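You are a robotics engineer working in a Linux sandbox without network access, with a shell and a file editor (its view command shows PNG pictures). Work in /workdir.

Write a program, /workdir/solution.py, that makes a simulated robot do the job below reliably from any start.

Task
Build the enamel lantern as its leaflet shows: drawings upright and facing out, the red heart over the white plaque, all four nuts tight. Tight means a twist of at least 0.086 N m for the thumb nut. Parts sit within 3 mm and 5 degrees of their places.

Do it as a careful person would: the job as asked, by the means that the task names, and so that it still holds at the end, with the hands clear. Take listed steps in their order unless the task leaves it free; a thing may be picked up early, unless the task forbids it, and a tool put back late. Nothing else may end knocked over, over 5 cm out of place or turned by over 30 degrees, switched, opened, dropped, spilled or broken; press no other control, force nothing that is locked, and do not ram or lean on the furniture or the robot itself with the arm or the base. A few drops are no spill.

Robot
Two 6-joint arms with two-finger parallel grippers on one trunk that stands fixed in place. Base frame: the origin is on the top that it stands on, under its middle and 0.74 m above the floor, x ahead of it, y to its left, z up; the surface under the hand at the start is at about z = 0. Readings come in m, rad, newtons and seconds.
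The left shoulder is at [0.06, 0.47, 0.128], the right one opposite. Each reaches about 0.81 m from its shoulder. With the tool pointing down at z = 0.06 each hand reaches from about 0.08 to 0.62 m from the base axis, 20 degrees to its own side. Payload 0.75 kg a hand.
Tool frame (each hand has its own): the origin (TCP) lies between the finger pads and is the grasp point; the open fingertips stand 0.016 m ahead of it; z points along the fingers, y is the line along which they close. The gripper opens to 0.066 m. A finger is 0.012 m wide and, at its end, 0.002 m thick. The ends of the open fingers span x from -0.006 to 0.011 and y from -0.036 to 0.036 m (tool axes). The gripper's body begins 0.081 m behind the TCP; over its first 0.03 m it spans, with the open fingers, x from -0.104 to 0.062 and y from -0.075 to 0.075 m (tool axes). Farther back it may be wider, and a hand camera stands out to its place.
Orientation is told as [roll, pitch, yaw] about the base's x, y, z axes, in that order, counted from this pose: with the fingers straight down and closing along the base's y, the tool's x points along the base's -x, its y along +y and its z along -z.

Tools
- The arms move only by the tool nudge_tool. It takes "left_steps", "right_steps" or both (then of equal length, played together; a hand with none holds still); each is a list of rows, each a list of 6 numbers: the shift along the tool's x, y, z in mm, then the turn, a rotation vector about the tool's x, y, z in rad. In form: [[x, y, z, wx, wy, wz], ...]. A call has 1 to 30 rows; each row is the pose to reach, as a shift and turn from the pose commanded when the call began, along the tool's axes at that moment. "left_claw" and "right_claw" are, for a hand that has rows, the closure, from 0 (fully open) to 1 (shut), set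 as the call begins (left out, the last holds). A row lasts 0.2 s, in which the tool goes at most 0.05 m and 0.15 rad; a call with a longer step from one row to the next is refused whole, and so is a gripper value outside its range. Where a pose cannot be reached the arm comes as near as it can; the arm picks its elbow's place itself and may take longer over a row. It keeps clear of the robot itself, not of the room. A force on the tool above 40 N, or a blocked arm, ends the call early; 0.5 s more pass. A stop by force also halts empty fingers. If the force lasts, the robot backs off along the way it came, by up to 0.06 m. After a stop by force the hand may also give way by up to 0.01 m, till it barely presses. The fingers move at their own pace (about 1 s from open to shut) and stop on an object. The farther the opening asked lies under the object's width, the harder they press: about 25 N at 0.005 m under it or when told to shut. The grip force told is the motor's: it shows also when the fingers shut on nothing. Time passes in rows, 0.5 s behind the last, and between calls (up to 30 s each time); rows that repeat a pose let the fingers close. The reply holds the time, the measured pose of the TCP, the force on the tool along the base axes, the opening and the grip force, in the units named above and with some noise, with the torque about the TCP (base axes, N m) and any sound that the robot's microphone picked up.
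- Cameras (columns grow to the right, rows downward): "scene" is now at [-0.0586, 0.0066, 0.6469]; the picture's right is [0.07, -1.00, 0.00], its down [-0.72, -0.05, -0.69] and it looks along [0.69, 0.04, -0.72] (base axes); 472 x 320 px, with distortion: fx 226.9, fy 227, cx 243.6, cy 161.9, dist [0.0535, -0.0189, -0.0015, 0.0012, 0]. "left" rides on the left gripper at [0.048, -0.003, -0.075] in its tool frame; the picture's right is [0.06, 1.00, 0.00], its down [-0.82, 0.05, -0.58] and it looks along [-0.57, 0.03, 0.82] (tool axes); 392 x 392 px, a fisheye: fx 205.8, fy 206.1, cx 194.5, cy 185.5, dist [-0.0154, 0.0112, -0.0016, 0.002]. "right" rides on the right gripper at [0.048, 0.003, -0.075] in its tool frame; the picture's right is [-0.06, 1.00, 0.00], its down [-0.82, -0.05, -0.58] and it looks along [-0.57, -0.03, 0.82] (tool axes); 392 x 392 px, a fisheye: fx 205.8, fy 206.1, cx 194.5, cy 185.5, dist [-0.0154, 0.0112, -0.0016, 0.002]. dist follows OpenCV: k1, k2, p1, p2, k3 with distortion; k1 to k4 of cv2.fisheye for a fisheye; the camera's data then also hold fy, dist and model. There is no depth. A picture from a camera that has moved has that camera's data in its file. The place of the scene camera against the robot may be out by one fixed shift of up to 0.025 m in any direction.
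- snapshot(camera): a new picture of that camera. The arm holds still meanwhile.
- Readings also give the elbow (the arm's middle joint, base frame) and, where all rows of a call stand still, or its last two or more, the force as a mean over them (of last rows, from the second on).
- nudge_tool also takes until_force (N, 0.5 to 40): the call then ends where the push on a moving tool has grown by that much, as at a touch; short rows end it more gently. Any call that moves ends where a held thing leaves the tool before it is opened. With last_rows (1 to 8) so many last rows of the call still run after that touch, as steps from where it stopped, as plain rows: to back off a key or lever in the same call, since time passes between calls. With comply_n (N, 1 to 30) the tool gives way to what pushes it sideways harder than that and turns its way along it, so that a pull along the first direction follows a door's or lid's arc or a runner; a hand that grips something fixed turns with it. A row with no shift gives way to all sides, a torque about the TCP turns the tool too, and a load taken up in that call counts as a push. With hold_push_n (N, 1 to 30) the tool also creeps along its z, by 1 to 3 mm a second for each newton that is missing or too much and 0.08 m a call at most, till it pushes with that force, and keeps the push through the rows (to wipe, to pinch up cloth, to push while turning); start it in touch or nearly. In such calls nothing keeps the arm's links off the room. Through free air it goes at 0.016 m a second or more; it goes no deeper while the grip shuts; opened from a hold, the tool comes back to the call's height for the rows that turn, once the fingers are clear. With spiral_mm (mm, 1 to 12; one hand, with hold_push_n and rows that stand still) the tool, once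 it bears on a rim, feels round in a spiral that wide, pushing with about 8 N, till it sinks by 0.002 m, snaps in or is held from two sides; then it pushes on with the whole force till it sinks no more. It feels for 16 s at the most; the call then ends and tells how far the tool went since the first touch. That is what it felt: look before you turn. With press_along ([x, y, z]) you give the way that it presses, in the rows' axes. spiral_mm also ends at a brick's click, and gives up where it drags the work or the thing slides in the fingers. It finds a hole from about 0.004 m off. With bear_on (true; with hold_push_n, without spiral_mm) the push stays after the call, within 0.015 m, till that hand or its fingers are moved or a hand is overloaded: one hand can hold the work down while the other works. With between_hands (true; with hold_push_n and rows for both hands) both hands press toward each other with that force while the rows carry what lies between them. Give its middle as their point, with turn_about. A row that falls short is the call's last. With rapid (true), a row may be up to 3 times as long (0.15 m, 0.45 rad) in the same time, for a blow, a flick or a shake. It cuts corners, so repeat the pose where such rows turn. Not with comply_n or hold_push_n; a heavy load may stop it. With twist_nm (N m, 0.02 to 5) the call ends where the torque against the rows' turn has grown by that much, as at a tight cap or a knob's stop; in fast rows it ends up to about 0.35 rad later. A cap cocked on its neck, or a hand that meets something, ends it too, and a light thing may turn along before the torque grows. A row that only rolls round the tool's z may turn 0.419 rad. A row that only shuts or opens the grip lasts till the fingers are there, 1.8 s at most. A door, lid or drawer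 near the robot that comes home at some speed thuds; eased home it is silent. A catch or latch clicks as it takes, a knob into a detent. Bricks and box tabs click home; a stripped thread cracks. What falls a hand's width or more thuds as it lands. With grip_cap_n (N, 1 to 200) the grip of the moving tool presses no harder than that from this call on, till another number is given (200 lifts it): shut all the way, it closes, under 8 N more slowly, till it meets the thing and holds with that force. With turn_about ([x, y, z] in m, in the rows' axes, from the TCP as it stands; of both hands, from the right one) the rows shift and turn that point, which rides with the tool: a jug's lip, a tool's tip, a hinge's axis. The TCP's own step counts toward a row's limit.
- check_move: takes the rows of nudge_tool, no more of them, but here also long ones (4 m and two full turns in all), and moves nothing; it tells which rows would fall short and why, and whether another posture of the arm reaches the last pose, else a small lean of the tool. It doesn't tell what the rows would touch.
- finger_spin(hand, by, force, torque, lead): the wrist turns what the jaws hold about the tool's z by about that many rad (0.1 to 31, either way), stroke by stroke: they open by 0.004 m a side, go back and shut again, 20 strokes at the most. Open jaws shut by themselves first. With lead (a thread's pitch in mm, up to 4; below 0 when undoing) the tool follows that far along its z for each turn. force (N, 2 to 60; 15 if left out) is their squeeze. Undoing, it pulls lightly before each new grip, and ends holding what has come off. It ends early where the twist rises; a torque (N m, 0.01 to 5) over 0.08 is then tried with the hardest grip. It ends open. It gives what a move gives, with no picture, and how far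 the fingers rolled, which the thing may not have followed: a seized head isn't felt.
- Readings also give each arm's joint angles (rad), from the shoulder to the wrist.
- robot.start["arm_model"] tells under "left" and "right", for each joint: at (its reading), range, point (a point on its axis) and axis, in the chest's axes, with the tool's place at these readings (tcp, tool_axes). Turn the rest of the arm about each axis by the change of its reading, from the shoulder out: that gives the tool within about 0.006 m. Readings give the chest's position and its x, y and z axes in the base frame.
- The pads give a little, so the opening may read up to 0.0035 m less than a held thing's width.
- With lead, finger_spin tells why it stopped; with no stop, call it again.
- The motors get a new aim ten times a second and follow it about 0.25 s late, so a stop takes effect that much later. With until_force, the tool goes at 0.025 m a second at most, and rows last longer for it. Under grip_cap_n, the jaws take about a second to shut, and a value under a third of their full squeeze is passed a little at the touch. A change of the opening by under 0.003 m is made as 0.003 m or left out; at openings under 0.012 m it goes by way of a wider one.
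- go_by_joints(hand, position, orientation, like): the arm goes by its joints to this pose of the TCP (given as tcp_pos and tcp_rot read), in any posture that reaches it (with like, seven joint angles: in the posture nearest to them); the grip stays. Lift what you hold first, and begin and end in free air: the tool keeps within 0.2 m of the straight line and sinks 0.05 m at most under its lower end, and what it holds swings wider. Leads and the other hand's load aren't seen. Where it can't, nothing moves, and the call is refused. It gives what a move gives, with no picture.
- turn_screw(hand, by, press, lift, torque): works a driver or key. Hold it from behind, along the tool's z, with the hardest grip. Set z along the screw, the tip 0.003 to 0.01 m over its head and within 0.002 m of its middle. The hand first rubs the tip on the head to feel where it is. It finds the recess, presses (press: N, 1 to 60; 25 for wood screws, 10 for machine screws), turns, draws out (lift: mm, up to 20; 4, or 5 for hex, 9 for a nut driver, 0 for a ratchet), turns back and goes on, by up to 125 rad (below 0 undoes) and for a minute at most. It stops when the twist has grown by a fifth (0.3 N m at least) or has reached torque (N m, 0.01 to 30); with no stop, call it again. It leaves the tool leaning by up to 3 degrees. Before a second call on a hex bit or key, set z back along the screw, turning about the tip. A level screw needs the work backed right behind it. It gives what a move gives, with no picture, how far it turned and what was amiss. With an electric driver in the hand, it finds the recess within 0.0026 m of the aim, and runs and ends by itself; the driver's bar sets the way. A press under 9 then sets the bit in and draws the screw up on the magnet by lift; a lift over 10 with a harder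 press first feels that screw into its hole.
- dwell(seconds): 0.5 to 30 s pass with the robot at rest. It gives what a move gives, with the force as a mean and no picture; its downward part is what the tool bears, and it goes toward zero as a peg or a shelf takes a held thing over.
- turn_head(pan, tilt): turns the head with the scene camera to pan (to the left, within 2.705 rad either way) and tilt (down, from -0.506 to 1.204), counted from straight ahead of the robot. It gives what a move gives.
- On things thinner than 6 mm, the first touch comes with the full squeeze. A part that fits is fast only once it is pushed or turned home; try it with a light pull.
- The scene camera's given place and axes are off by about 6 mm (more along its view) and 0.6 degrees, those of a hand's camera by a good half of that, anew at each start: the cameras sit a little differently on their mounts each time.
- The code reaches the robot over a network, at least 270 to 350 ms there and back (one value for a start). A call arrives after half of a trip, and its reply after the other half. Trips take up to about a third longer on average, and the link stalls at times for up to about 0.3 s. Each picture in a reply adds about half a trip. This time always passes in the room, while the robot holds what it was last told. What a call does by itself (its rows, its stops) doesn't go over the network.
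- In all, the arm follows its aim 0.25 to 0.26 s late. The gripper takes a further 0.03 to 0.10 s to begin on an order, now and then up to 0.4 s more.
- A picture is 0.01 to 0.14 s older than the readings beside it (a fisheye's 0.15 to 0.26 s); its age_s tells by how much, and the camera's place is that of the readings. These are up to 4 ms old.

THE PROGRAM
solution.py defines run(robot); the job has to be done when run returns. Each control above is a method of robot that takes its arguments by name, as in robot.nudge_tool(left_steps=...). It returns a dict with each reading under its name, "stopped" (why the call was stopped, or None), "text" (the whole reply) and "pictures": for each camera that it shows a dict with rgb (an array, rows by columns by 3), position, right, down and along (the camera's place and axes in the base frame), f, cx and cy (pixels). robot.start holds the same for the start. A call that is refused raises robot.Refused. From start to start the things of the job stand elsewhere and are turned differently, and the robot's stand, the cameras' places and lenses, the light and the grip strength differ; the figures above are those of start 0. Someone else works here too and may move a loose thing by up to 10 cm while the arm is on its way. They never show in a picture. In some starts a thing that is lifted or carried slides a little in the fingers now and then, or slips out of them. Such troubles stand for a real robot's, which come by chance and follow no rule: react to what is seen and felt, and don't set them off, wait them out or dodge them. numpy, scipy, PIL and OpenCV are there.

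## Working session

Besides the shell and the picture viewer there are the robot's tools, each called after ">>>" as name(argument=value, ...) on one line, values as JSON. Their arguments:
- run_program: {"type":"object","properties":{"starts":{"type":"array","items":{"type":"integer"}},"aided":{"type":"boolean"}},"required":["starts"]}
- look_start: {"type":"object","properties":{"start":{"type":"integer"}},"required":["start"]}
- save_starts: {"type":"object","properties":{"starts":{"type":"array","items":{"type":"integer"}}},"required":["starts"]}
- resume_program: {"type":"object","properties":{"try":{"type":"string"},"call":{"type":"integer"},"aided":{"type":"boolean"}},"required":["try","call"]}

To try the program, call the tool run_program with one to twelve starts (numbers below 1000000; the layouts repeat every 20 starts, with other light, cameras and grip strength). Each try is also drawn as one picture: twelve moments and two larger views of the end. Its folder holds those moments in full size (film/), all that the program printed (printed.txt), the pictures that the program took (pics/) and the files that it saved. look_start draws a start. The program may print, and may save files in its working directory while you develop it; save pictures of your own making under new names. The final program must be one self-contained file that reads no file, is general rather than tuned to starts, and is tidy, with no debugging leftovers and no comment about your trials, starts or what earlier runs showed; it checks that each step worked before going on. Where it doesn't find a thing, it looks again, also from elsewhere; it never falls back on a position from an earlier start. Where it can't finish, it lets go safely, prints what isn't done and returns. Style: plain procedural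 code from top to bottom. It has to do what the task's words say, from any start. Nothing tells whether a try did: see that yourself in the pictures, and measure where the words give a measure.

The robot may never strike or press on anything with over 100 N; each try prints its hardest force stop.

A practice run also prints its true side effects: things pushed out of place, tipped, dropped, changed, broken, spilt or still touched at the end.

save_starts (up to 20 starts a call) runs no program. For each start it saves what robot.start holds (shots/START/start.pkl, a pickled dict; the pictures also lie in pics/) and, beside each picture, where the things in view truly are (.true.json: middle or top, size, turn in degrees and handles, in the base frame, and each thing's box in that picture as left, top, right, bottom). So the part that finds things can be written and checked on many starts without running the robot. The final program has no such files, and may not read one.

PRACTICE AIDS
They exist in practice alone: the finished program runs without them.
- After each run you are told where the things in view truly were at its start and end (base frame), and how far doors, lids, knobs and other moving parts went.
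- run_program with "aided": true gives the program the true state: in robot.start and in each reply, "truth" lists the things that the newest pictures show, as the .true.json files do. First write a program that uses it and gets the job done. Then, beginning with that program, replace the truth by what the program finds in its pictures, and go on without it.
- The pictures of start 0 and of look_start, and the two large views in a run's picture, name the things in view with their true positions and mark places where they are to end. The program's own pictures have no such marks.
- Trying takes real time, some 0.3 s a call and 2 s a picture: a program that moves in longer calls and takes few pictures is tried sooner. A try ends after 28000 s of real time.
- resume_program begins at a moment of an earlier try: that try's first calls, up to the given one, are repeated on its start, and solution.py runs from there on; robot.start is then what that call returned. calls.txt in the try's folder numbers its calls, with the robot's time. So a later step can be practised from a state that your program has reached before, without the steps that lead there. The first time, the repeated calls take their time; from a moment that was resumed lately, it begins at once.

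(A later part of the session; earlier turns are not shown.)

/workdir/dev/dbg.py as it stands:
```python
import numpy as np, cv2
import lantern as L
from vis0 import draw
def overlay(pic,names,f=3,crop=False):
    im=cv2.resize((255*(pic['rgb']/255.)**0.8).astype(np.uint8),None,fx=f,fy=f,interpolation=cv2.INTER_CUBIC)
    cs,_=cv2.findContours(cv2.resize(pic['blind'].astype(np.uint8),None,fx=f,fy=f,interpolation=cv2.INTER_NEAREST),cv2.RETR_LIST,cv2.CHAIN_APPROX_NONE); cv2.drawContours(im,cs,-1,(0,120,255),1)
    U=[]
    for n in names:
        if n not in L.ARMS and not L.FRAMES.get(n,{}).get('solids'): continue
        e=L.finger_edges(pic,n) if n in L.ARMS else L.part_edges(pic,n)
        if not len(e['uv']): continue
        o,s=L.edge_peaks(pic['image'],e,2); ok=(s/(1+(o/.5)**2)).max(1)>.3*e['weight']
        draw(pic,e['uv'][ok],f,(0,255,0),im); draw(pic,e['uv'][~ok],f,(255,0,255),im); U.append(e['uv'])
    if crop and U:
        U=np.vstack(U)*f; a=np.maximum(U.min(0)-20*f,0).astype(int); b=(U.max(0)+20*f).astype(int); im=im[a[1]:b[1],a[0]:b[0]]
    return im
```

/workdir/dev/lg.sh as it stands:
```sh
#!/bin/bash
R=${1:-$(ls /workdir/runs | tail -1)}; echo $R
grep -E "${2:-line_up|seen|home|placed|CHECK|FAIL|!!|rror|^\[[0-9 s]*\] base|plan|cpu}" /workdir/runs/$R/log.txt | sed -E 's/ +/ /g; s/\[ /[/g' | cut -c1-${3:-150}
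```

```bash
cd /workdir; bash dev/lg.sh 031_start8 "line_up|seen|home|placed|CHECK|FAIL|!!|rror|plan|stroke|centre|true|File" 400 | sed -E 's/\], \[0.006, 0.109\]//; s/base\[[^]]*\]//; s/nudge_tool stopped in //; s/; the commanded pose.*one//' | cut -c1-170
```

```text
031_start8
[183 0s] CHECKPOINT nut11
[183 0s] plan nut 2 right [176.5 70.6 23.5 0. 0. 1309. ]
[202 443s] line_up nut 2 [0. -0.1 -12.3 -11.1 -1.6 6.9] sd [0.7 0.7 0.6 19.5 26.9 9.3]
[205 448s] line_up nut 2 [0. -2.3 -0.7 -3.9 5.1 -2.2] sd [0.7 0.7 0.8 26. 35.6 11.1]
[208 453s] line_up nut 2 [0.6 0.2 -1. 2. -7.6 1.7] sd [0.7 0.7 0.7 25.4 35.1 11.1]
[211 457s] seen -1.191503942086552 [-0.7 0.3 5.8 -8.1 11.8 1.1]
[214 471s] stroke 0 5.401640368999152 None [-0.07, 0.06, 0.09]
[218 479s] centre [-1.8 0.8 -7.3 8.4 -13.3 0. ] nut [0. 0. 4.3] 0.6444847333879307
[220 483s] centre [-0.1 0.6 0.6 2.6 0.8 -0. ] nut [0.1 0. 5.4] 0.6300785621641926
[220 483s] true ([0.238, -0.04, 0.057, -89.0, 0) nut2[3.1 0.4 1.7]([0.279, -0.081, 0.114], [0.106, 0.123], -80.0, 0)
[222 491s] stroke 1 10.784264103293605 None [-0.08, 0.12, 0.06]
[226 499s] centre [-2.8 -0.4 0. -4.5 2.2 -0. ] nut [0.1 0. 5.4] 0.4105952450407494
[228 504s] centre [0.7 0.2 -0.5 2.5 -4.1 0. ] nut [0.1 0. 3.5] 0.5344586956435998
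[228 504s] true ([0.238, -0.04, 0.057, -89.0, 0) nut2[2.2 -0.6 0.9]([0.28, -0.08, 0.114], [0.105, 0.122], -24.0, 0)
[230 513s] stroke 2 16.169245136628174 None [-0.08, 0.05, 0.04]
[234 520s] centre [-1.8 -1.1 -1.7 -6. 1. -0. ] nut [0.1 0. 3.6] 0.5049598054307708
[236 524s] centre [0.3 0. -0.1 0.8 -1.6 0. ] nut [0.1 0. 4.1] 0.6480472481872207
[236 524s] true ([0.238, -0.04, 0.057, -89.0, 0) nut2[2.3 0.3 1.5]([0.28, -0.081, 0.113], [0.105, 0.121], 28.0, 0)
[238 533s] stroke 3 21.54933722679195 None [0.04, -0.15, 0.08]
[242 540s] centre [-2.4 -0.8 -0.6 -5.8 4.7 -0. ] nut [0.1 -0. 3.4] 0.49433254910173846
[244 544s] centre [-0.7 -1.3 0. -6.3 1.8 -0. ] nut [0.2 -0. 3.5] 0.641496117295018
[244 544s] true ([0.238, -0.041, 0.057, -89.0, 0) nut2[3.4 0.2 1.9]([0.279, -0.081, 0.112], [0.104, 0.121], 79.0, 0)
[246 552s] stroke 4 26.917748620323522 None [-0.01, -0.07, 0.06]
[250 559s] centre [-1.4 -0.6 -0.4 -4.2 2.2 -0. ] nut [0.2 -0. 3. ] 0.6229956214015621
[250 559s] true ([0.238, -0.041, 0.057, -89.0, 0) nut2[2.4 0.2 2.4]([0.28, -0.081, 0.112], [0.103, 0.12], 131.0, 0)
[252 567s] stroke 5 32.30025441865641 None [0.09, -0.11, 0.1]
[256 574s] centre [-1.1 -1.2 -0.5 -7.7 -1.5 -0. ] nut [0.2 -0. 2.4] 0.5998110242206094
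[256 574s] true ([0.238, -0.041, 0.057, -90.0, 0) nut2[2.4 1.1 1.7]([0.28, -0.082, 0.111], [0.103, 0.119], -174.0, 0)
[258 584s] stroke 6 37.68725148124134 None [0.01, 0.03, 0.1]
[262 591s] centre [-1.5 -0.1 -0.9 -1.9 -1.1 -0. ] nut [0.2 -0. 1.8] 0.4817335937732443
[262 591s] true ([0.238, -0.041, 0.057, -90.0, 0) nut2[3.4 1. 2.2]([0.279, -0.082, 0.11], [0.102, 0.118], -122.0, 0)
[264 596s] !! row 3 (right hand): the torque grew by the amount asked []
[264 596s] stroke 7 38.54871339191244 stopped in row 3 (right hand): the torque grew by the amount asked [0.05, -0.09, -0.12]
[267 600s] centre [-1.9 1.3 -1.8 4.7 -1.9 -0. ] nut [0.2 0. 3. ] 0.6877878136245493
[269 604s] centre [0.9 -1.2 0.5 -4.3 -3.7 0. ] nut [0.2 0. 2.9] 0.6237462833594807
[269 604s] true ([0.238, -0.041, 0.057, -90.0, 0) nut2[4.1 0.2 3.2]([0.279, -0.082, 0.11], [0.102, 0.118], -145.0, 0)
[271 606s] centre [1.9 -0.8 -0.3 -1.2 -6.4 0. ] nut [0.1 0.1 2.7] 0.5755031244008703
[273 611s] centre [1.4 -0. 0.9 3. -6.4 0. ] nut [0.1 0.1 2.4] 0.5411984933477674
[273 611s] true ([0.238, -0.041, 0.057, -90.0, 0) nut2[4. 0.1 2.8]([0.279, -0.082, 0.11], [0.102, 0.118], -145.0, 0)
[275 619s] !! row 12 (right hand): the torque grew by the amount asked []
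[275 619s] stroke 8 38.80986367881491 stopped in row 12 (right hand): the torque grew by the amount asked [0.12, -0.06, -0.08]
[278 624s] CHECKPOINT nut12
[278 624s] plan pass nut 1 left [100. 60. 1.]
[298 676s] plan nut 1 right [100.9 58.3 19.2 -3.6 -2.5 1310.2]
[319 726s] line_up nut 1 [-1.9 -2. -10.3 -5.1 -2.4 0.8] sd [1.4 0.7 0.8 12.2 12.6 15.7]
[322 731s] line_up nut 1 [3.3 0.4 0.8 4.7 -5. 5. ] sd [1.1 0.6 0.7 12.6 12.9 13.8]
[325 736s] line_up nut 1 [-0.1 0.4 0.2 -2.4 -2.1 -15.6] sd [3.3 0.6 0.7 13. 13.1 39.9]
[328 740s] seen -1.3589266790889976 [-0.9 0.1 5.6 -9.5 6.9 14.5]
[331 751s] stroke 0 5.391886709073319 None [0.11, -0.02, 0.09]
[335 759s] centre [-2. 0. -7.3 11.9 -8.4 -0. ] nut [-0. 0. 4.1] 0.7384411829849545
[337 763s] centre [0.4 -0. -0.2 0.8 0.2 -0. ] nut [-0. 0. 4.7] 0.6542273813810108
[337 763s] true ([0.237, -0.042, 0.057, -91.0, 0) nut1[2.9 -1.6 0.9]([0.195, -0.083, 0.114], [0.106, 0.123], -99.0, 0)
[339 772s] stroke 1 10.748348936704767 None [-0.03, -0.07, 0.08]
[343 780s] centre [-0.3 0.1 -0.5 -0. -1.6 0. ] nut [-0. 0. 5.2] 0.6413246737184509
[343 780s] true ([0.235, -0.043, 0.057, -91.0, 0) nut1[4.5 -1.3 2.5]([0.193, -0.083, 0.114], [0.105, 0.122], -44.0, 0)
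[345 788s] stroke 2 16.132517251855596 None [0.07, -0.03, 0.07]
[349 796s] centre [-0.3 -0.7 -0.9 -2.2 -5.2 0. ] nut [-0. 0. 4.7] 0.6604322360129222
[349 796s] true ([0.235, -0.043, 0.057, -91.0, 0) nut1[4.3 -1.5 2. ]([0.193, -0.083, 0.113], [0.105, 0.121], 7.0, 0)
[351 805s] stroke 3 21.52129463128049 None [0.08, 0.01, 0.01]
[355 812s] centre [0. -1.5 -1.4 -3.5 -3.8 0. ] nut [-0. 0. 4.2] 0.6947725970684075
[357 817s] centre [-0.2 0.4 0.5 4.8 -2.3 -0. ] nut [0. 0. 3.5] 0.6530944413725545
[357 817s] true ([0.235, -0.043, 0.057, -91.0, 0) nut1[2.9 -1.9 1.7]([0.194, -0.083, 0.112], [0.104, 0.121], 56.0, 0)
[359 826s] stroke 4 26.899500911235258 None [-0.1, 0.04, 0.01]
[363 833s] centre [-1. -0.6 -0. -1.6 1.2 -0. ] nut [0. 0. 3.1] 0.6583146093259273
[363 833s] true ([0.235, -0.043, 0.057, -91.0, 0) nut1[3.9 -1.8 2.3]([0.193, -0.083, 0.112], [0.103, 0.12], 109.0, 0)
[365 842s] stroke 5 32.29286618691144 None [-0.08, 0.01, 0.08]
[369 849s] centre [-0.5 -1.2 -0.6 -2.2 3.3 0. ] nut [0. 0. 2.5] 0.7087145731718024
[369 849s] true ([0.235, -0.043, 0.057, -91.0, 0) nut1[3.7 -1.8 1.7]([0.193, -0.083, 0.111], [0.103, 0.119], 161.0, 0)
[371 858s] stroke 6 37.671581006200164 None [-0.11, -0.07, 0.09]
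[375 865s] centre [-0.9 -1.9 -1.4 -11.7 3.8 -0. ] nut [0. 0.1 1.2] 0.7481515363314062
[377 870s] centre [-0.1 -1.1 -0.5 -4.8 -0.5 -0. ] nut [0. 0.1 1.1] 0.7078105766973727
[377 870s] true ([0.235, -0.042, 0.057, -92.0, 0) nut1[2.8 -2.1 1.4]([0.192, -0.081, 0.11], [0.102, 0.118], -147.0, 0)
[379 874s] !! row 3 (right hand): the torque grew by the amount asked []
[379 874s] stroke 7 38.13096583259048 stopped in row 3 (right hand): the torque grew by the amount asked [-0.02, 0.01, -0.09]
[382 878s] centre [-0.2 -0.1 -0.7 -4.7 -2. 0. ] nut [0. 0.1 1.5] 0.6284650015581938
[382 878s] true ([0.234, -0.042, 0.057, -92.0, 0) nut1[2.9 -1.7 1.8]([0.192, -0.081, 0.11], [0.102, 0.118], -169.0, 0)
[384 880s] centre [0.2 -0.7 -1.1 -7.4 -0.1 -0. ] nut [0. 0.2 2.2] 0.5201254286348999
[384 880s] true ([0.234, -0.042, 0.057, -92.0, 0) nut1[3.1 -1.6 2.4]([0.192, -0.081, 0.11], [0.102, 0.118], -169.0, 0)
[386 888s] !! row 12 (right hand): the torque grew by the amount asked []
[386 888s] stroke 8 38.42481282275717 stopped in row 12 (right hand): the torque grew by the amount asked [0.16, 0.01, 0.05]
[389 894s] CHECKPOINT dome15
[389 894s] plan dome left [166.4 347.3 44.2 0. 0. -785.4]
[405 932s] line_up dome [0.1 -3. -2.6 -22.3 3.3 5.6] sd [0.7 0.4 0.7 5.8 4.9 10.3]
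[407 937s] line_up dome [0.5 -2.4 0.1 -6.3 0.5 1. ] sd [0.8 0.4 0.6 5.7 4.7 10.7]
[409 942s] line_up dome [-0.1 0.2 -5.1 0.9 -0.1 -1.6] sd [0.5 0.4 0.6 5.4 4.6 9.4]
[411 946s] line_up dome [1.1 0.8 -1.4 0.3 -1.1 10.7] sd [0.6 0.4 0.6 5.1 4.5 10.5]
[413 950s] line_up dome [-1.2 -1.8 -0.5 -4.9 1.1 -3. ] sd [0.6 0.5 0.6 5.3 4.4 10.5]
[415 955s] line_up dome [0.2 -0.8 3.1 -3.2 1.2 -14.1] sd [0.5 0.4 0.5 5. 4.3 10.4]
[417 959s] line_up dome [-0. 1.6 0.9 16.1 2.8 0.6] sd [0.6 0.5 0.9 7.8 5.9 13. ]
[419 964s] line_up dome [0.3 -0.5 0.3 0.5 3.3 8.5] sd [0.7 0.5 0.7 6.1 5.5 12.6]
[421 967s] seen -6.014548234508721 [-0.5 -1.7 -0. 7.9 2. -9.6]
[422 970s] home [-0.5 -2.4 -0.1 -9.7 -2.4 -6.5]
[425 975s] placed [-0.2 -1.2 0. 0.1 0.2 0. ] 0.5902144357621887
[432 991s] CHECKPOINT end
```

```bash
cd /workdir; ls; ls dev dev/src runs | head -120; wc -l dev/src/*.py; cat dev/build.sh; cat dev/wrap.py; cat dev/sol_steps.py; cat solution.py
```

```text
dev
log.txt
pics
runs
shots
solution.py
start0
tmp
dev:
__pycache__
arm1.py
arm2.py
arm3.py
build.sh
col1.py
core.py
dbg.py
fing1.py
fing2.py
fing3.py
fit2.py
fitshape.py
fric1.py
fric2.py
fric3.py
fric4.py
fric5.py
fric6.py
fric7.py
fric8.py
geo1.py
geo2.py
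geo3.py
geo4.py
kin.py
lantern.py
lg.sh
lib0.py
mont.py
nut1.py
ov.py
ovc.py
ovp.py
plot.py
rep4.py
slips.py
sol_steps.py
src
t_all.py
t_c.py
t_f2.py
t_find.py
t_m.py
t_plan.py
t_re.py
t_sag.py
t_tone.py
t_view.py
t_x.py
vis0.py
wrap.py

dev/src:
a_geometry.py
b_kit.py
c_filter.py
d_seeing.py
e_arms.py
f_survey.py
g_handling.py
z_run.py

runs:
002_start1
003_start0
004_start0
005_start1
005_start4
005_start9
006_start1
006_start4
007_start0
007_start9
008_start9
009_start2
009_start8
010_start9
011_start9
012_start9
013_start9
014_start9
015_start9
016_start9
017_start9
018_start9
019_start9
020_start9
021_start9
022_start9
023_start9
024_start9
025_start9
026_start4
027_start2
027_start3
027_start8
028_start8
029_start8
030_start8
031_start8
  223 dev/src/a_geometry.py
   82 dev/src/b_kit.py
  101 dev/src/c_filter.py
  218 dev/src/d_seeing.py
  221 dev/src/e_arms.py
   54 dev/src/f_survey.py
  323 dev/src/g_handling.py
  121 dev/src/z_run.py
 1343 total
#!/bin/bash
cd /workdir/dev; first=1; : > lantern.py
for f in src/*.py; do [ $first = 1 ] || printf '\n\n' >> lantern.py; first=0; cat $f >> lantern.py; done
"""dev wrapper: logging, overlays, checkpoints"""
import sys,os,pickle,time,copy,glob,traceback
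sys.path.insert(0,'/workdir/dev')
import numpy as np, cv2
import lantern as L
import dbg
np.set_printoptions(precision=1,suppress=True,linewidth=220)
NM={'base':'lantern base','frame':'top frame','post':'grooved post','cup':'candle cup','light':'tea light','nut':'thumb nut','dome':'copper dome','red':'red heart panel','blue':'blue flower panel','green':'green leaf panel','yellow':'yellow star panel'}
G=dict(n=0,t=0,truth=None,pic=None,depth=0)
LOG=open('log.txt','w',buffering=1)
def log(*a): print('[%d %.0fs]'%(G['n'],G['t']),*a,file=LOG)
L.log=log
class Proxy:
    def __init__(s,r): s._r=r; s.start=r.start; s.Refused=r.Refused
    def __getattr__(s,k):
        f=getattr(s._r,k)
        def g(**kw):
            flush(); r=f(**kw); G['n']+=1; G['t']=r.get('time_s',G['t'])
            if 'truth' in r: G['truth']=r['truth']
            x=[(a,r[a]) for a in r if 'reach' in a or 'sound' in a or 'heard' in a or 'left the' in a]
            if r.get('stopped') or x: log('!!',k,r.get('stopped'),x)
            if k not in('nudge_tool','snapshot'): log(k,kw,'\n'+'\n'.join(l for l in r['text'].split('\n') if not any(w in l for w in('chest','elbow','joint angles','head pan'))))
            return r
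        return g
def state(): return dict(S={k:v for k,v in L.STATE.items() if k!='robot'},F=L.FRAMES,A=L.ARMS,E=L.SEATS,n=G['n'])
def restore(d,robot=None):
    L.STATE.clear(); L.STATE.update(d['S'],robot=robot); L.FRAMES.clear(); L.FRAMES.update(d['F']); L.ARMS.clear(); L.ARMS.update(d['A']); G['n']=d['n']; L.SEATS.update(d.get('E',{}))
    for n,f in L.FRAMES.items():
        if f['solids']: f['solids']=L.RACKED[n] if n in L.RACKED and not f['parent'] else L.SHAPES[L.kind(n)]
def dump(obj,path):
    keep={n:f['solids'] for n,f in L.FRAMES.items()}
    for f in L.FRAMES.values(): f['solids']=[1] if f['solids'] else []
    pickle.dump(obj,open(path,'wb'))
    for n,f in L.FRAMES.items(): f['solids']=keep[n]
def flush():
    if G['pic'] is None: return
    pic,cam,sc=G['pic']; G['pic']=None
    log('pic',cam,' '.join('%s=%.2f'%(n.replace(' ',''),v) for n,v in sc.items()))
    os.makedirs('ov',exist_ok=True); dump(dict(state(),cam=cam,pic=dict({k:v for k,v in pic.items() if k not in('image','blind','rgb')},png=cv2.imencode('.png',pic['rgb'])[1]),names=list(sc)),'ov/%03d.pkl'%G['n'])
def truth_err(names):
    out=[]; B=L.where('base')
    for n in names:
        if not L.known(n) or not G['truth']: continue
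        p=L.where(n)[:3,3]; c=[t for t in G['truth'] if t['name']==NM[L.kind(n)]]
        if c:
            t=min(c,key=lambda t:L.norm(p[:2]-t['centre'][:2])); out.append('%s%s'%(n.replace(' ',''),np.r_[p[:2]-t['centre'][:2],p[2]-t['foot_top_z'][0]]*1000)+(str((t['centre'],t['foot_top_z'],t['yaw'],t['tilt'])) if len(names)<3 else ''))
    return ' '.join(out)
_pic,_measure,_follow=L.picture,L.measure,L.follow
def picture(cam):
    p=_pic(cam); G['pic']=(p,cam,{}); return p
def measure(pic,name,*a,**k):
    s=_measure(pic,name,*a,**k)
    if G['pic'] and s>0: G['pic'][2][name]=s
    return s
def follow(hand,path,**k):
    goal=L.forward(hand,path[-1])[0]; r=_follow(hand,path,**k); a=L.ARMS[hand]; who=sys._getframe(1).f_code.co_name
    log(who,hand[0],len(path),'at',L.where(hand)[:3,3]*1000,'miss',L.difference(L.forward(hand,a['q'])[0],goal)[:3]*1000,'dq',(a['q']-path[-1])*1000,'F',np.array(L.STATE['reading'][hand+'_wrist_force']),'op %.1f'%(a['opening']*1000))
    return r
_centre=L.centre_on
def centre(hand,name):
    _centre(hand,name); log('true',truth_err(['base',name]))
L.picture,L.measure,L.follow,L.centre_on=picture,measure,follow,centre
def checkpoint(tag):
    flush(); log('CHECKPOINT',tag); dump(dict(state(),tag=tag,t=G['t']),'ck_%s.pkl'%tag.replace(' ',''))
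def begin(robot,resume=None):
    r=Proxy(robot); G['truth']=robot.start.get('truth')
    if resume and robot.start.get('time_s',1)>0.01: restore(pickle.load(open('/workdir/runs/'+resume,'rb')),r)
    else: L.set_up(r)
    return r
import sys; sys.path.insert(0,'/workdir/dev')
from wrap import *
from lantern import *
RESUME='022_start9/ck_blue8.pkl'
N=3
def run(robot):
    r=begin(robot,RESUME); t0=time.process_time()
    try:
        if not known('base'): L.survey(); log(truth_err(L.PARTS))
        if RESUME and "fresh" in globals(): look_round([])
        done=sum(f['parent']=='base' for f in FRAMES.values())
        for i,(names,seat) in list(enumerate(steps()))[done:done+N]:
            checkpoint('%s%d'%(kind(names[0]),i)); n=L.fit(names,seat); log(truth_err(['base',n]))
        checkpoint('end'); log('cpu',time.process_time()-t0)
    except Exception: log(traceback.format_exc())
    flush()
import sys; sys.path.insert(0,'/workdir/dev')
from wrap import *
from lantern import *
def run(robot):
    r=begin(robot,'027_start8/ck_nuts.pkl'); STATE['board']=pose((0,-0.004,0))@where('base'); attach('cradle',None,STATE['board']@pose((-0.05,-0.185,0.0095)),[0]*6)
    try:
        for i in (11,12,15):
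            names,seat=steps()[i]; checkpoint('%s%d'%(kind(names[0]),i)); n=L.fit(names,seat); log(truth_err(['base',n]))
        clear_hands(); checkpoint('end')
    except Exception: log(traceback.format_exc())
    flush()
```

```bash
cd /workdir; cat dev/src/a_geometry.py dev/src/b_kit.py dev/src/c_filter.py
```

```text
"""Builds the enamel lantern as its leaflet shows.

Poses are 4 x 4 matrices in the base frame, in metres; shapes and spreads are written in mm and mrad.
One Kalman filter holds the errors of both arms, of the cameras' mounts and of every part's pose. It is fed by
laying the parts' known outlines on the edges in the pictures.
"""
from itertools import product

import cv2
import numpy as np
from scipy.linalg import block_diag
from scipy.spatial import cKDTree
from scipy.spatial.transform import Rotation

MM = 0.001
HANDS = ("left", "right")
OTHER = dict(left="right", right="left")
RANDOM = np.random.default_rng(0)
STATE = {}
FRAMES = {}
ARMS = {}
SEATS = {}


# ---------------------------------------------------------------- poses and cameras

def rot(w):
    return cv2.Rodrigues(np.asarray(w, float))[0]


def pose(p=(0, 0, 0), R=None):
    M = np.eye(4)
    M[:3, 3] = p
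    if R is not None:
        M[:3, :3] = R
    return M


def upright(x, y, z, yaw=0.0):
    return pose((x, y, z), rot((0, 0, yaw)))


def heading(M):
    return np.arctan2(M[1, 0], M[0, 0])


def wrapped(angle):
    return (angle + np.pi) % (2 * np.pi) - np.pi


def inverse(M):
    return pose(-M[:3, :3].T @ M[:3, 3], M[:3, :3].T)


def carry(M, points):
    return np.asarray(points) @ M[:3, :3].T + M[:3, 3]


def shifted(M, twist):
    return pose(M[:3, 3] + twist[:3], rot(twist[3:]) @ M[:3, :3])


def raised(M, height):
    return pose((0, 0, height)) @ M


def difference(A, B):
    return np.r_[A[:3, 3] - B[:3, 3], Rotation.from_matrix(A[:3, :3] @ B[:3, :3].T).as_rotvec()]


def at_point(twists, p):
    """Twists about the origin (one a column), told as twists about the point p."""
    return np.vstack([twists[:3] + np.cross(twists[3:].T, p).T, twists[3:]])


def norm(v):
    return np.linalg.norm(v, axis=-1)


def unit(v):
    return v / (norm(v)[..., None] + 1e-12)


def from_axes(position, axes):
    u, _, v = np.linalg.svd(np.array(axes).T)
    return pose(position, u @ v)


def project(pic, P):
    x, y, z = P[..., 0], P[..., 1], P[..., 2]
    k = pic["dist"]
    if pic["model"] == "fisheye":
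        r = np.hypot(x, y) + 1e-12
        t = np.arctan2(r, z)
        q = np.minimum(t, 1.5) ** 2
        s = t * (1 + q * (k[0] + q * (k[1] + q * (k[2] + q * k[3])))) / r
        a, b = x * s, y * s
    else:
        x, y = x / np.maximum(z, 1e-3), y / np.maximum(z, 1e-3)
        q = np.minimum(x * x + y * y, 2.5)
        s = 1 + q * (k[0] + q * (k[1] + q * k[4]))
        a = x * s + 2 * k[2] * x * y + k[3] * (q + 2 * x * x)
        b = y * s + k[2] * (q + 2 * y * y) + 2 * k[3] * x * y
    return np.stack([pic["f"] * a + pic["cx"], pic["fy"] * b + pic["cy"]], -1)


def rays(pic, uv):
    a = (np.asarray(uv, float).reshape(-1, 2) - [pic["cx"], pic["cy"]]) / [pic["f"], pic["fy"]]
    k = pic["dist"]
    if pic["model"] != "fisheye":
        a = cv2.undistortPoints(a[:, None], np.eye(3), np.array(k))[:, 0]
        return unit(np.c_[a, np.ones(len(a))])
    t = d = norm(a)
    for _ in range(4):
        q = t * t
        t = d / (1 + q * (k[0] + q * (k[1] + q * (k[2] + q * k[3]))))
    return np.c_[unit(a) * np.sin(t)[:, None], np.cos(t)]


# ---------------------------------------------------------------- solids

def line(a, b, step):
    """Points along a line, each with the line's direction."""
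    a, b = np.array(a, float), np.array(b, float)
    n = max(1, int(norm(b - a) / step + 0.37))
    return np.c_[a + np.outer((np.arange(n) + 0.5) / n, b - a), np.tile(unit(b - a), (n, 1))]


def ring(x, y, z, r, step):
    a = np.linspace(0, 2 * np.pi, max(8, int(2 * np.pi * r / step)), endpoint=False)
    return np.c_[x + r * np.cos(a), y + r * np.sin(a), z + 0 * a, -np.sin(a), np.cos(a), 0 * a]


def block(x, y, half_x, half_y, z0, z1, colour, cuts=(), step=3.0):
    lo, hi = np.array([x - half_x, y - half_y, z0]) * MM, np.array([x + half_x, y + half_y, z1]) * MM
    corners = [np.where([i & 1, i & 2, i & 4], hi, lo) for i in range(8)]
    edges = [line(corners[i], corners[i | b], step * MM) for i in range(8) for b in (1, 2, 4) if not i & b]
    return dict(middle=(lo + hi) / 2, half=(hi - lo) / 2, round=None, colour=colour, cuts=cuts, edges=np.vstack(edges))


def drum(x, y, r, z0, z1, colour, cuts=(), step=2.0, cap=False):
    """An upright cylinder, or with cap the part of a ball that stands on the same circle and is as high."""
    rings = [ring(x * MM, y * MM, z * MM, r * MM, step * MM) for z in ([z0] if cap else [z0, z1])]
    radius = (r * r / (z1 - z0) + z1 - z0) / 2 if cap else r
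    return dict(block(x, y, r, r, z0, z1, colour, cuts), step=step * MM, edges=np.vstack(rings),
                round=(np.array([x, y, z1 - radius if cap else z0]) * MM, radius * MM, np.array([1, 1, 1.0 * cap])))


def span(solid, o, D, grow=0.0):
    """Where rays from o enter and leave a solid, and its normals there."""
    D = np.where(np.abs(D) < 1e-9, 1e-9, D)
    centre, half = (solid["middle"] - o) / D, (solid["half"] + grow) / np.abs(D)
    t0, t1 = (centre - half).max(1), (centre + half).min(1)
    n0, n1 = -np.sign(D) * (centre - half == t0[:, None]), np.sign(D) * (centre + half == t1[:, None])
    if solid["round"]:
        centre, r, w = solid["round"]
        q = o - centre
        a, b = (D * D) @ w + 1e-12, D @ (q * w)
        disc = b * b - a * (q * q @ w - r * r)
        root = np.sqrt(np.maximum(disc, 0))
        s0, s1 = np.where(disc > 0, (-b - root) / a, 9.0), np.where(disc > 0, (-b + root) / a, -9.0)
        n0 = np.where((s0 > t0)[:, None], unit((q + s0[:, None] * D) * w), n0)
        n1 = np.where((s1 < t1)[:, None], unit((q + s1[:, None] * D) * w), n1)
        t0, t1 = np.maximum(t0, s0), np.minimum(t1, s1)
    return t0, t1, n0, n1


def distance(solid, points):
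    """About how far the points lie outside a solid."""
    d = np.abs(points - solid["middle"]) - solid["half"]
    if solid["round"]:
        centre, r, w = solid["round"]
        d[:, 0], d[:, 1] = -1, np.sqrt((points - centre) ** 2 @ w) - r
    return norm(np.maximum(d, 0)) + np.minimum(d.max(1), 0)


def cast(poses, eye, D):
    """Depth, name of the part and expected colour along rays from the eye."""
    depth = np.where(D[:, 2] < -0.01, -eye[2] / np.minimum(D[:, 2], -0.01), 5.0)
    owner = np.full(len(D), "table", object)
    colour = np.tile(TABLE[1], (len(D), 1))
    for name, M in poses.items():
        o, local = carry(inverse(M), eye), D @ M[:3, :3]
        for solid in FRAMES[name]["solids"]:
            middle = solid["middle"] - o
            i = np.flatnonzero(middle @ middle - (local @ middle) ** 2 < solid["half"] @ solid["half"])
            if not len(i):
                continue
            t, end, normal, _ = span(solid, o, local[i])
            keep = (t < end) & (t > 0) & (t < depth[i])
            i, t, end, normal = i[keep], t[keep], end[keep], normal[keep]
            paint = np.tile(solid["colour"], (len(i), 1, 1))
            for cut in solid["cuts"] if len(i) else ():
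                a, b, _, wall = span(cut, o, local[i], 2e-5)
                inside = (a <= t) & (t < b)
                t = np.where(inside, b, t)
                normal[inside], paint[inside] = -wall[inside], cut["colour"]
            keep = (t < end) & (t < depth[i])
            i, up = i[keep], np.clip(normal[keep] @ M[2, :3], 0, 1)[:, None]
            depth[i], owner[i], colour[i] = t[keep], name, paint[keep, 0] * (1 - up) + paint[keep, 1] * up
    return depth, owner, colour


def outline(solids, o):
    """Points and directions of the edges of solids as seen from o."""
    edges = []
    for solid in solids:
        edges += [solid["edges"]] + [cut["edges"] for cut in solid["cuts"]]
        if not solid["round"]:
            continue
        centre, r, w = solid["round"]
        v = (o - centre) * w
        d = max(norm(v), 1.01 * r)
        if w[2]:
            limb = ring(0, 0, r * r / d, r * np.sqrt(1 - (r / d) ** 2), solid["step"])
            R = rot(unit(np.cross([0, 0, 1], v)) * np.arccos(v[2] / d))
            limb = np.c_[limb[:, :3] @ R.T + centre, limb[:, 3:] @ R.T]
            edges.append(limb[limb[:, 2] > solid["middle"][2] - solid["half"][2]])
        else:
            for a in np.arctan2(v[1], v[0]) + np.array([1, -1]) * np.arccos(r / d):
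                foot = centre + r * np.array([np.cos(a), np.sin(a), 0])
                edges.append(line(foot, foot + solid["half"] * [0, 0, 2], solid["step"]))
    return np.vstack(edges)
# ---------------------------------------------------------------- the kit and the hand

# Colours of an upright face and of a top face.
TABLE = np.array([[125.0, 90, 55], [185, 155, 115]])
WALNUT = np.array([[65.0, 42, 31], [105, 76, 68]])
SHADE = np.array([[25.0, 14, 8], [45, 28, 20]])
WAX = np.array([[165.0, 142, 112], [240, 238, 235]])
BRASS = np.array([[140.0, 100, 20]] * 2)
COPPER = np.array([[135.0, 65, 35]] * 2)
ENAMELS = dict(red=[125.0, 38, 22], yellow=[140.0, 110, 25], blue=[70.0, 85, 120], green=[60.0, 100, 45])

POSTS = ["post %d" % i for i in range(1, 5)]
NUTS = ["nut %d" % i for i in range(1, 5)]
PARTS = ["base", "frame", "dome", "light", "cup", "red", "blue", "green", "yellow", *POSTS, *NUTS]
ROUND = ("cup", "light", "nut", "dome")

PITCH = 41
CORNERS = [(PITCH, -PITCH), (-PITCH, -PITCH), (PITCH, PITCH), (-PITCH, PITCH)]
PLATE_TOP, POCKET_FLOOR, RECESS_FLOOR, ROD_TOP = 20, 14, 16.5, 104
POST_TOP = POCKET_FLOOR + 75
FRAME_TOP = POST_TOP + 8


def panel(name, hidden):
    """A panel above the height that is hidden. On the red one the copper strip hardly shows."""
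    bands = [(hidden, 69, ENAMELS[name])] if name == "red" else [(hidden, 54, ENAMELS[name]), (54, 69, COPPER[0])]
    return ([block(0, 0, 0.7, 34.6, z0, z1, np.array([colour] * 2), step=2) for z0, z1, colour in bands]
            + [block(0, y, 0.7, 0.02, hidden, 69, COPPER, step=99) for y in (-34.62, 34.62)])


SHAPES = dict(
    base=[block(0, 0, 58, 58, 6, PLATE_TOP, WALNUT,
                [block(x, y, 9.9, 9.9, POCKET_FLOOR, PLATE_TOP, 0.9 * WALNUT) for x, y in CORNERS]
                + [drum(0, 0, 23, RECESS_FLOOR, PLATE_TOP, 0.9 * WALNUT, step=3)])]
    + [block(-58, 0, 0.5, 17, 8.5, 17.5, WAX)] + [drum(x, y, 2, POCKET_FLOOR, ROD_TOP, BRASS, step=4) for x, y in CORNERS],
    cup=[drum(0, 0, 21.5, 0, 10, BRASS)],
    light=[drum(0, 0, 19, 0, 18, WAX)],
    post=[block(0, 0, 9, 9, 0, 75, WALNUT, [drum(0, 0, 2.65, 0, 75, 0.5 * SHADE)]
                + [block(7.4 * x, 7.4 * y, 1.3 + 0.3 * abs(x), 1.3 + 0.3 * abs(y), 0, 75, SHADE, step=6)
                   for x, y in ((1, 0), (-1, 0), (0, 1), (0, -1))], step=2)],
    frame=[block(0, 0, 55, 55, 2, 8, WALNUT, [drum(0, 0, 29.75, 2, 8, 0.8 * WALNUT, step=3)]
                 + [drum(x, y, 3, 2, 8, SHADE) for x, y in CORNERS])],
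    nut=[drum(0, 0, 10, 0.7, 12.8, BRASS, step=1.5), drum(0, 0, 10, 12.8, 16.5, BRASS, step=1.5, cap=True)],
    dome=[drum(0, 0, 33, 6, 8, COPPER), drum(0, 0, 33, 8, 20.5, COPPER, cap=True), drum(0, 0, 3, 20, 26, BRASS),
          drum(0, 0, 8, 26, 36, BRASS, step=1.5)],
    stand=[block(0, 0, 30, 115, -14, 0, TABLE)],
    rack=[block(0, 0, 48, 95, -4, 13, TABLE)],
    cradle=[block(0, 0, 50, 50, -9, 0, TABLE)],
    trunk=[drum(0, 0, 50, 0, 50, SHADE), drum(0, 0, 35, 50, 300, SHADE)],
    **{name: panel(name, 0) for name in ENAMELS})
RACKED = {name: panel(name, 20) for name in ENAMELS}

# For finding a part: its usual height over the table; the height and radius of the patch that it makes in a picture;
# how that patch differs from its surroundings in brightness, redness and yellowness.
LOOKS = dict(base=(5.5, 20, 55, (-0.35, 0.07, -0.05)), frame=(15, 8, 55, (-0.27, 0.1, -0.03)),
             post=(20, 38, 13, (-0.5, 0.07, 0.06)), cup=(6, 5, 21, (-0.34, 0.08, 0.4)),
             light=(6, 15, 19, (0.57, -0.14, -0.19)), nut=(5, 9, 11, (-0.11, 0.01, 0.2)),
             dome=(4, 12, 31, (-0.43, 0.25, 0.16)), red=(10, 44, 13, (-0.59, 0.37, 0.05)),
             blue=(10, 37, 10, (-0.33, -0.24, -0.29)), green=(10, 37, 10, (-0.13, -0.31, 0.04)),
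             yellow=(10, 37, 10, (-0.01, -0.07, 0.24)))

# Edges of one finger that show against the room, and points that enclose it (tool axes, y from the pad outward).
FINGER_EDGES = [((0.7, 0, 15.9), (7.1, 0, 15.65)), ((-22.2, 5.75, -42.3), (-2.6, 0.35, 12.5)),
                ((9.2, 3.4, 11.9), (17.9, 22.7, -31.8))]
FINGER_PIECES = [[(-1.4, 0, 16), (9.3, 0, 16), (9, 2, 16), (-1.4, 2, 16), (-28, 7, -53), (-22, 8, -78), (20, 5.5, -40),
                  (21, 27, -42), (-28, 28, -53)],
                 [(20, 5.5, -39), (27.5, 5.5, -44), (27.5, 6.5, -53), (21, 8, -78), (20, 29, -39), (28, 29, -44),
                  (28, 29, -53), (21, 34, -78), (-22, 8, -78)]]

# How a part is held: where the pads go on it, its width, the squeeze, the tool's leans (the best first) and the part's
# symmetry; then how far above its seat it begins to engage, how far it must sink to be in, and its play there.
GRIPS = dict(
    base=dict(at=(0, 40.5, 21), width=35, squeeze=200),
    cup=dict(at=(0, 0, 10.5), width=43, squeeze=9, leans=(0, 0.15, 0.3), turns=24, mouth=3.5, sinks=2.2, play=1.0),
    light=dict(at=(0, 0, 15), width=38, squeeze=7, leans=(0, 0.15, 0.3), turns=24, mouth=9, sinks=3.5, play=0.9),
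    post=dict(at=(0, 0, 58), width=18, squeeze=200, leans=(0.45, 0.6, 0.3, 0), turns=4, mouth=ROD_TOP - POCKET_FLOOR, sinks=3.5, play=0.9),
    frame=dict(at=(0, 42.5, 0), width=25, squeeze=200, leans=(0, 0.2, 0.35), turns=4, mouth=ROD_TOP - POST_TOP, sinks=3.5, play=0.8),
    nut=dict(at=(-1.5, 0, 8.5), width=20, squeeze=200, leans=(0,), turns=24, mouth=ROD_TOP - FRAME_TOP, sinks=1.1, play=0.9),
    dome=dict(at=(0, 0, 31), width=16, squeeze=200, leans=(0, 0.2, 0.4), turns=24, mouth=6, sinks=3, play=1.0),
    **{name: dict(at=(0, 0, 51), width=2, squeeze=200, leans=(0.4, 0.2, 0, -0.2, -0.4), turns=1, mouth=70, sinks=3.5, play=0.9)
       for name in ENAMELS})
PADS = np.array([1.5, 0, 11]) * MM
# ---------------------------------------------------------------- the filter

def reserve(spread):
    n = len(STATE["mean"])
    STATE["mean"] = np.r_[STATE["mean"], np.zeros(len(spread))]
    STATE["cov"] = block_diag(STATE["cov"], np.diag((np.array(spread) * MM) ** 2))
    return slice(n, n + len(spread))


def fade(name, kept, spread):
    """Keeps a share of what is known of a frame's error and adds fresh doubt along its own axes."""
    slot = FRAMES[name]["slot"]
    STATE["mean"][slot] *= kept
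    STATE["cov"][slot] *= kept
    STATE["cov"][:, slot] *= kept
    STATE["cov"][slot, slot] += np.diag((np.array(spread) * MM) ** 2)


def attach(name, parent, local, spread):
    if name not in FRAMES:
        FRAMES[name] = dict(slot=reserve(np.zeros(6)), solids=SHAPES.get(kind(name), []))
    FRAMES[name].update(parent=parent, local=local)
    fade(name, 0, spread)


def kind(name):
    return name.split()[0]


def forward(hand, q):
    """The tool's pose at these joint angles and the joints' twists."""
    arm = ARMS[hand]
    R, t, axes, points = np.eye(3), np.zeros(3), [], []
    for axis, point, angle in zip(arm["axes"], arm["points"], q - arm["at"]):
        axes.append(R @ axis)
        points.append(R @ point + t)
        R = R @ rot(axis * angle)
        t = points[-1] - R @ point
    return pose(t, R) @ arm["tool"], np.vstack([np.cross(points, axes).T, np.transpose(axes)])


def true_forward(hand, q):
    """Like forward, with the arm's errors (joint offsets, sag, place and tilt of its foot); also their twists."""
    errors = STATE["mean"][ARMS[hand]["slot"]]
    M, J = forward(hand, q)
    bend = np.c_[np.eye(6), np.diag(at_point(J, M[:3, 3])[2])[:, 1:3]]
    M, J = forward(hand, q + bend @ errors[:8])
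    return pose(errors[8:11], rot([*errors[11:], 0])) @ M, np.c_[J @ bend, np.eye(6)[:, :5]]


def solve(model, hand, goal, q):
    """Joint angles near q that bring the tool to the goal, or None."""
    for _ in range(25):
        M, J = model(hand, q)
        J, miss = at_point(J[:, :6], M[:3, 3]), difference(goal, M)
        if np.abs(miss).max() < 2e-5:
            return q
        step = np.linalg.solve(J.T @ J + 1e-6 * np.eye(6), J.T @ miss)
        q = q + step / max(1, np.abs(step).max() / 0.4)
    return None


def locate(name):
    """A frame's pose, and its twist by each of the filter's unknowns."""
    frame = FRAMES[name]
    M, J = locate(frame["parent"]) if frame["parent"] else (np.eye(4), np.zeros((6, len(STATE["mean"]))))
    if name in ARMS:
        M, J[:, ARMS[name]["slot"]] = true_forward(name, ARMS[name]["q"])
    error = STATE["mean"][frame["slot"]]
    M = M @ frame["local"] @ pose(error[:3], rot(error[3:]))
    J[:, frame["slot"]] = at_point(np.kron(np.eye(2), M[:3, :3]), -M[:3, 3])
    return M, J


def where(name):
    return locate(name)[0]


def all_poses():
    return {name: where(name) for name in FRAMES if FRAMES[name]["solids"]}


def relative(name, other):
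    """How the filter's unknowns move one frame against another, as twists about the first one's origin."""
    M, twists = locate(name)
    return at_point(twists - locate(other)[1] if other else twists, M[:3, 3])


def observe(H, miss, spread):
    shared = STATE["cov"] @ H.T
    gain = shared @ np.linalg.inv(H @ shared + np.diag((np.array(spread) * MM) ** 2))
    STATE["mean"] += gain @ miss
    STATE["cov"] -= gain @ shared.T


def remember():
    return STATE["mean"].copy(), STATE["cov"].copy()


def recall(memory):
    STATE["mean"], STATE["cov"] = memory[0].copy(), memory[1].copy()
```

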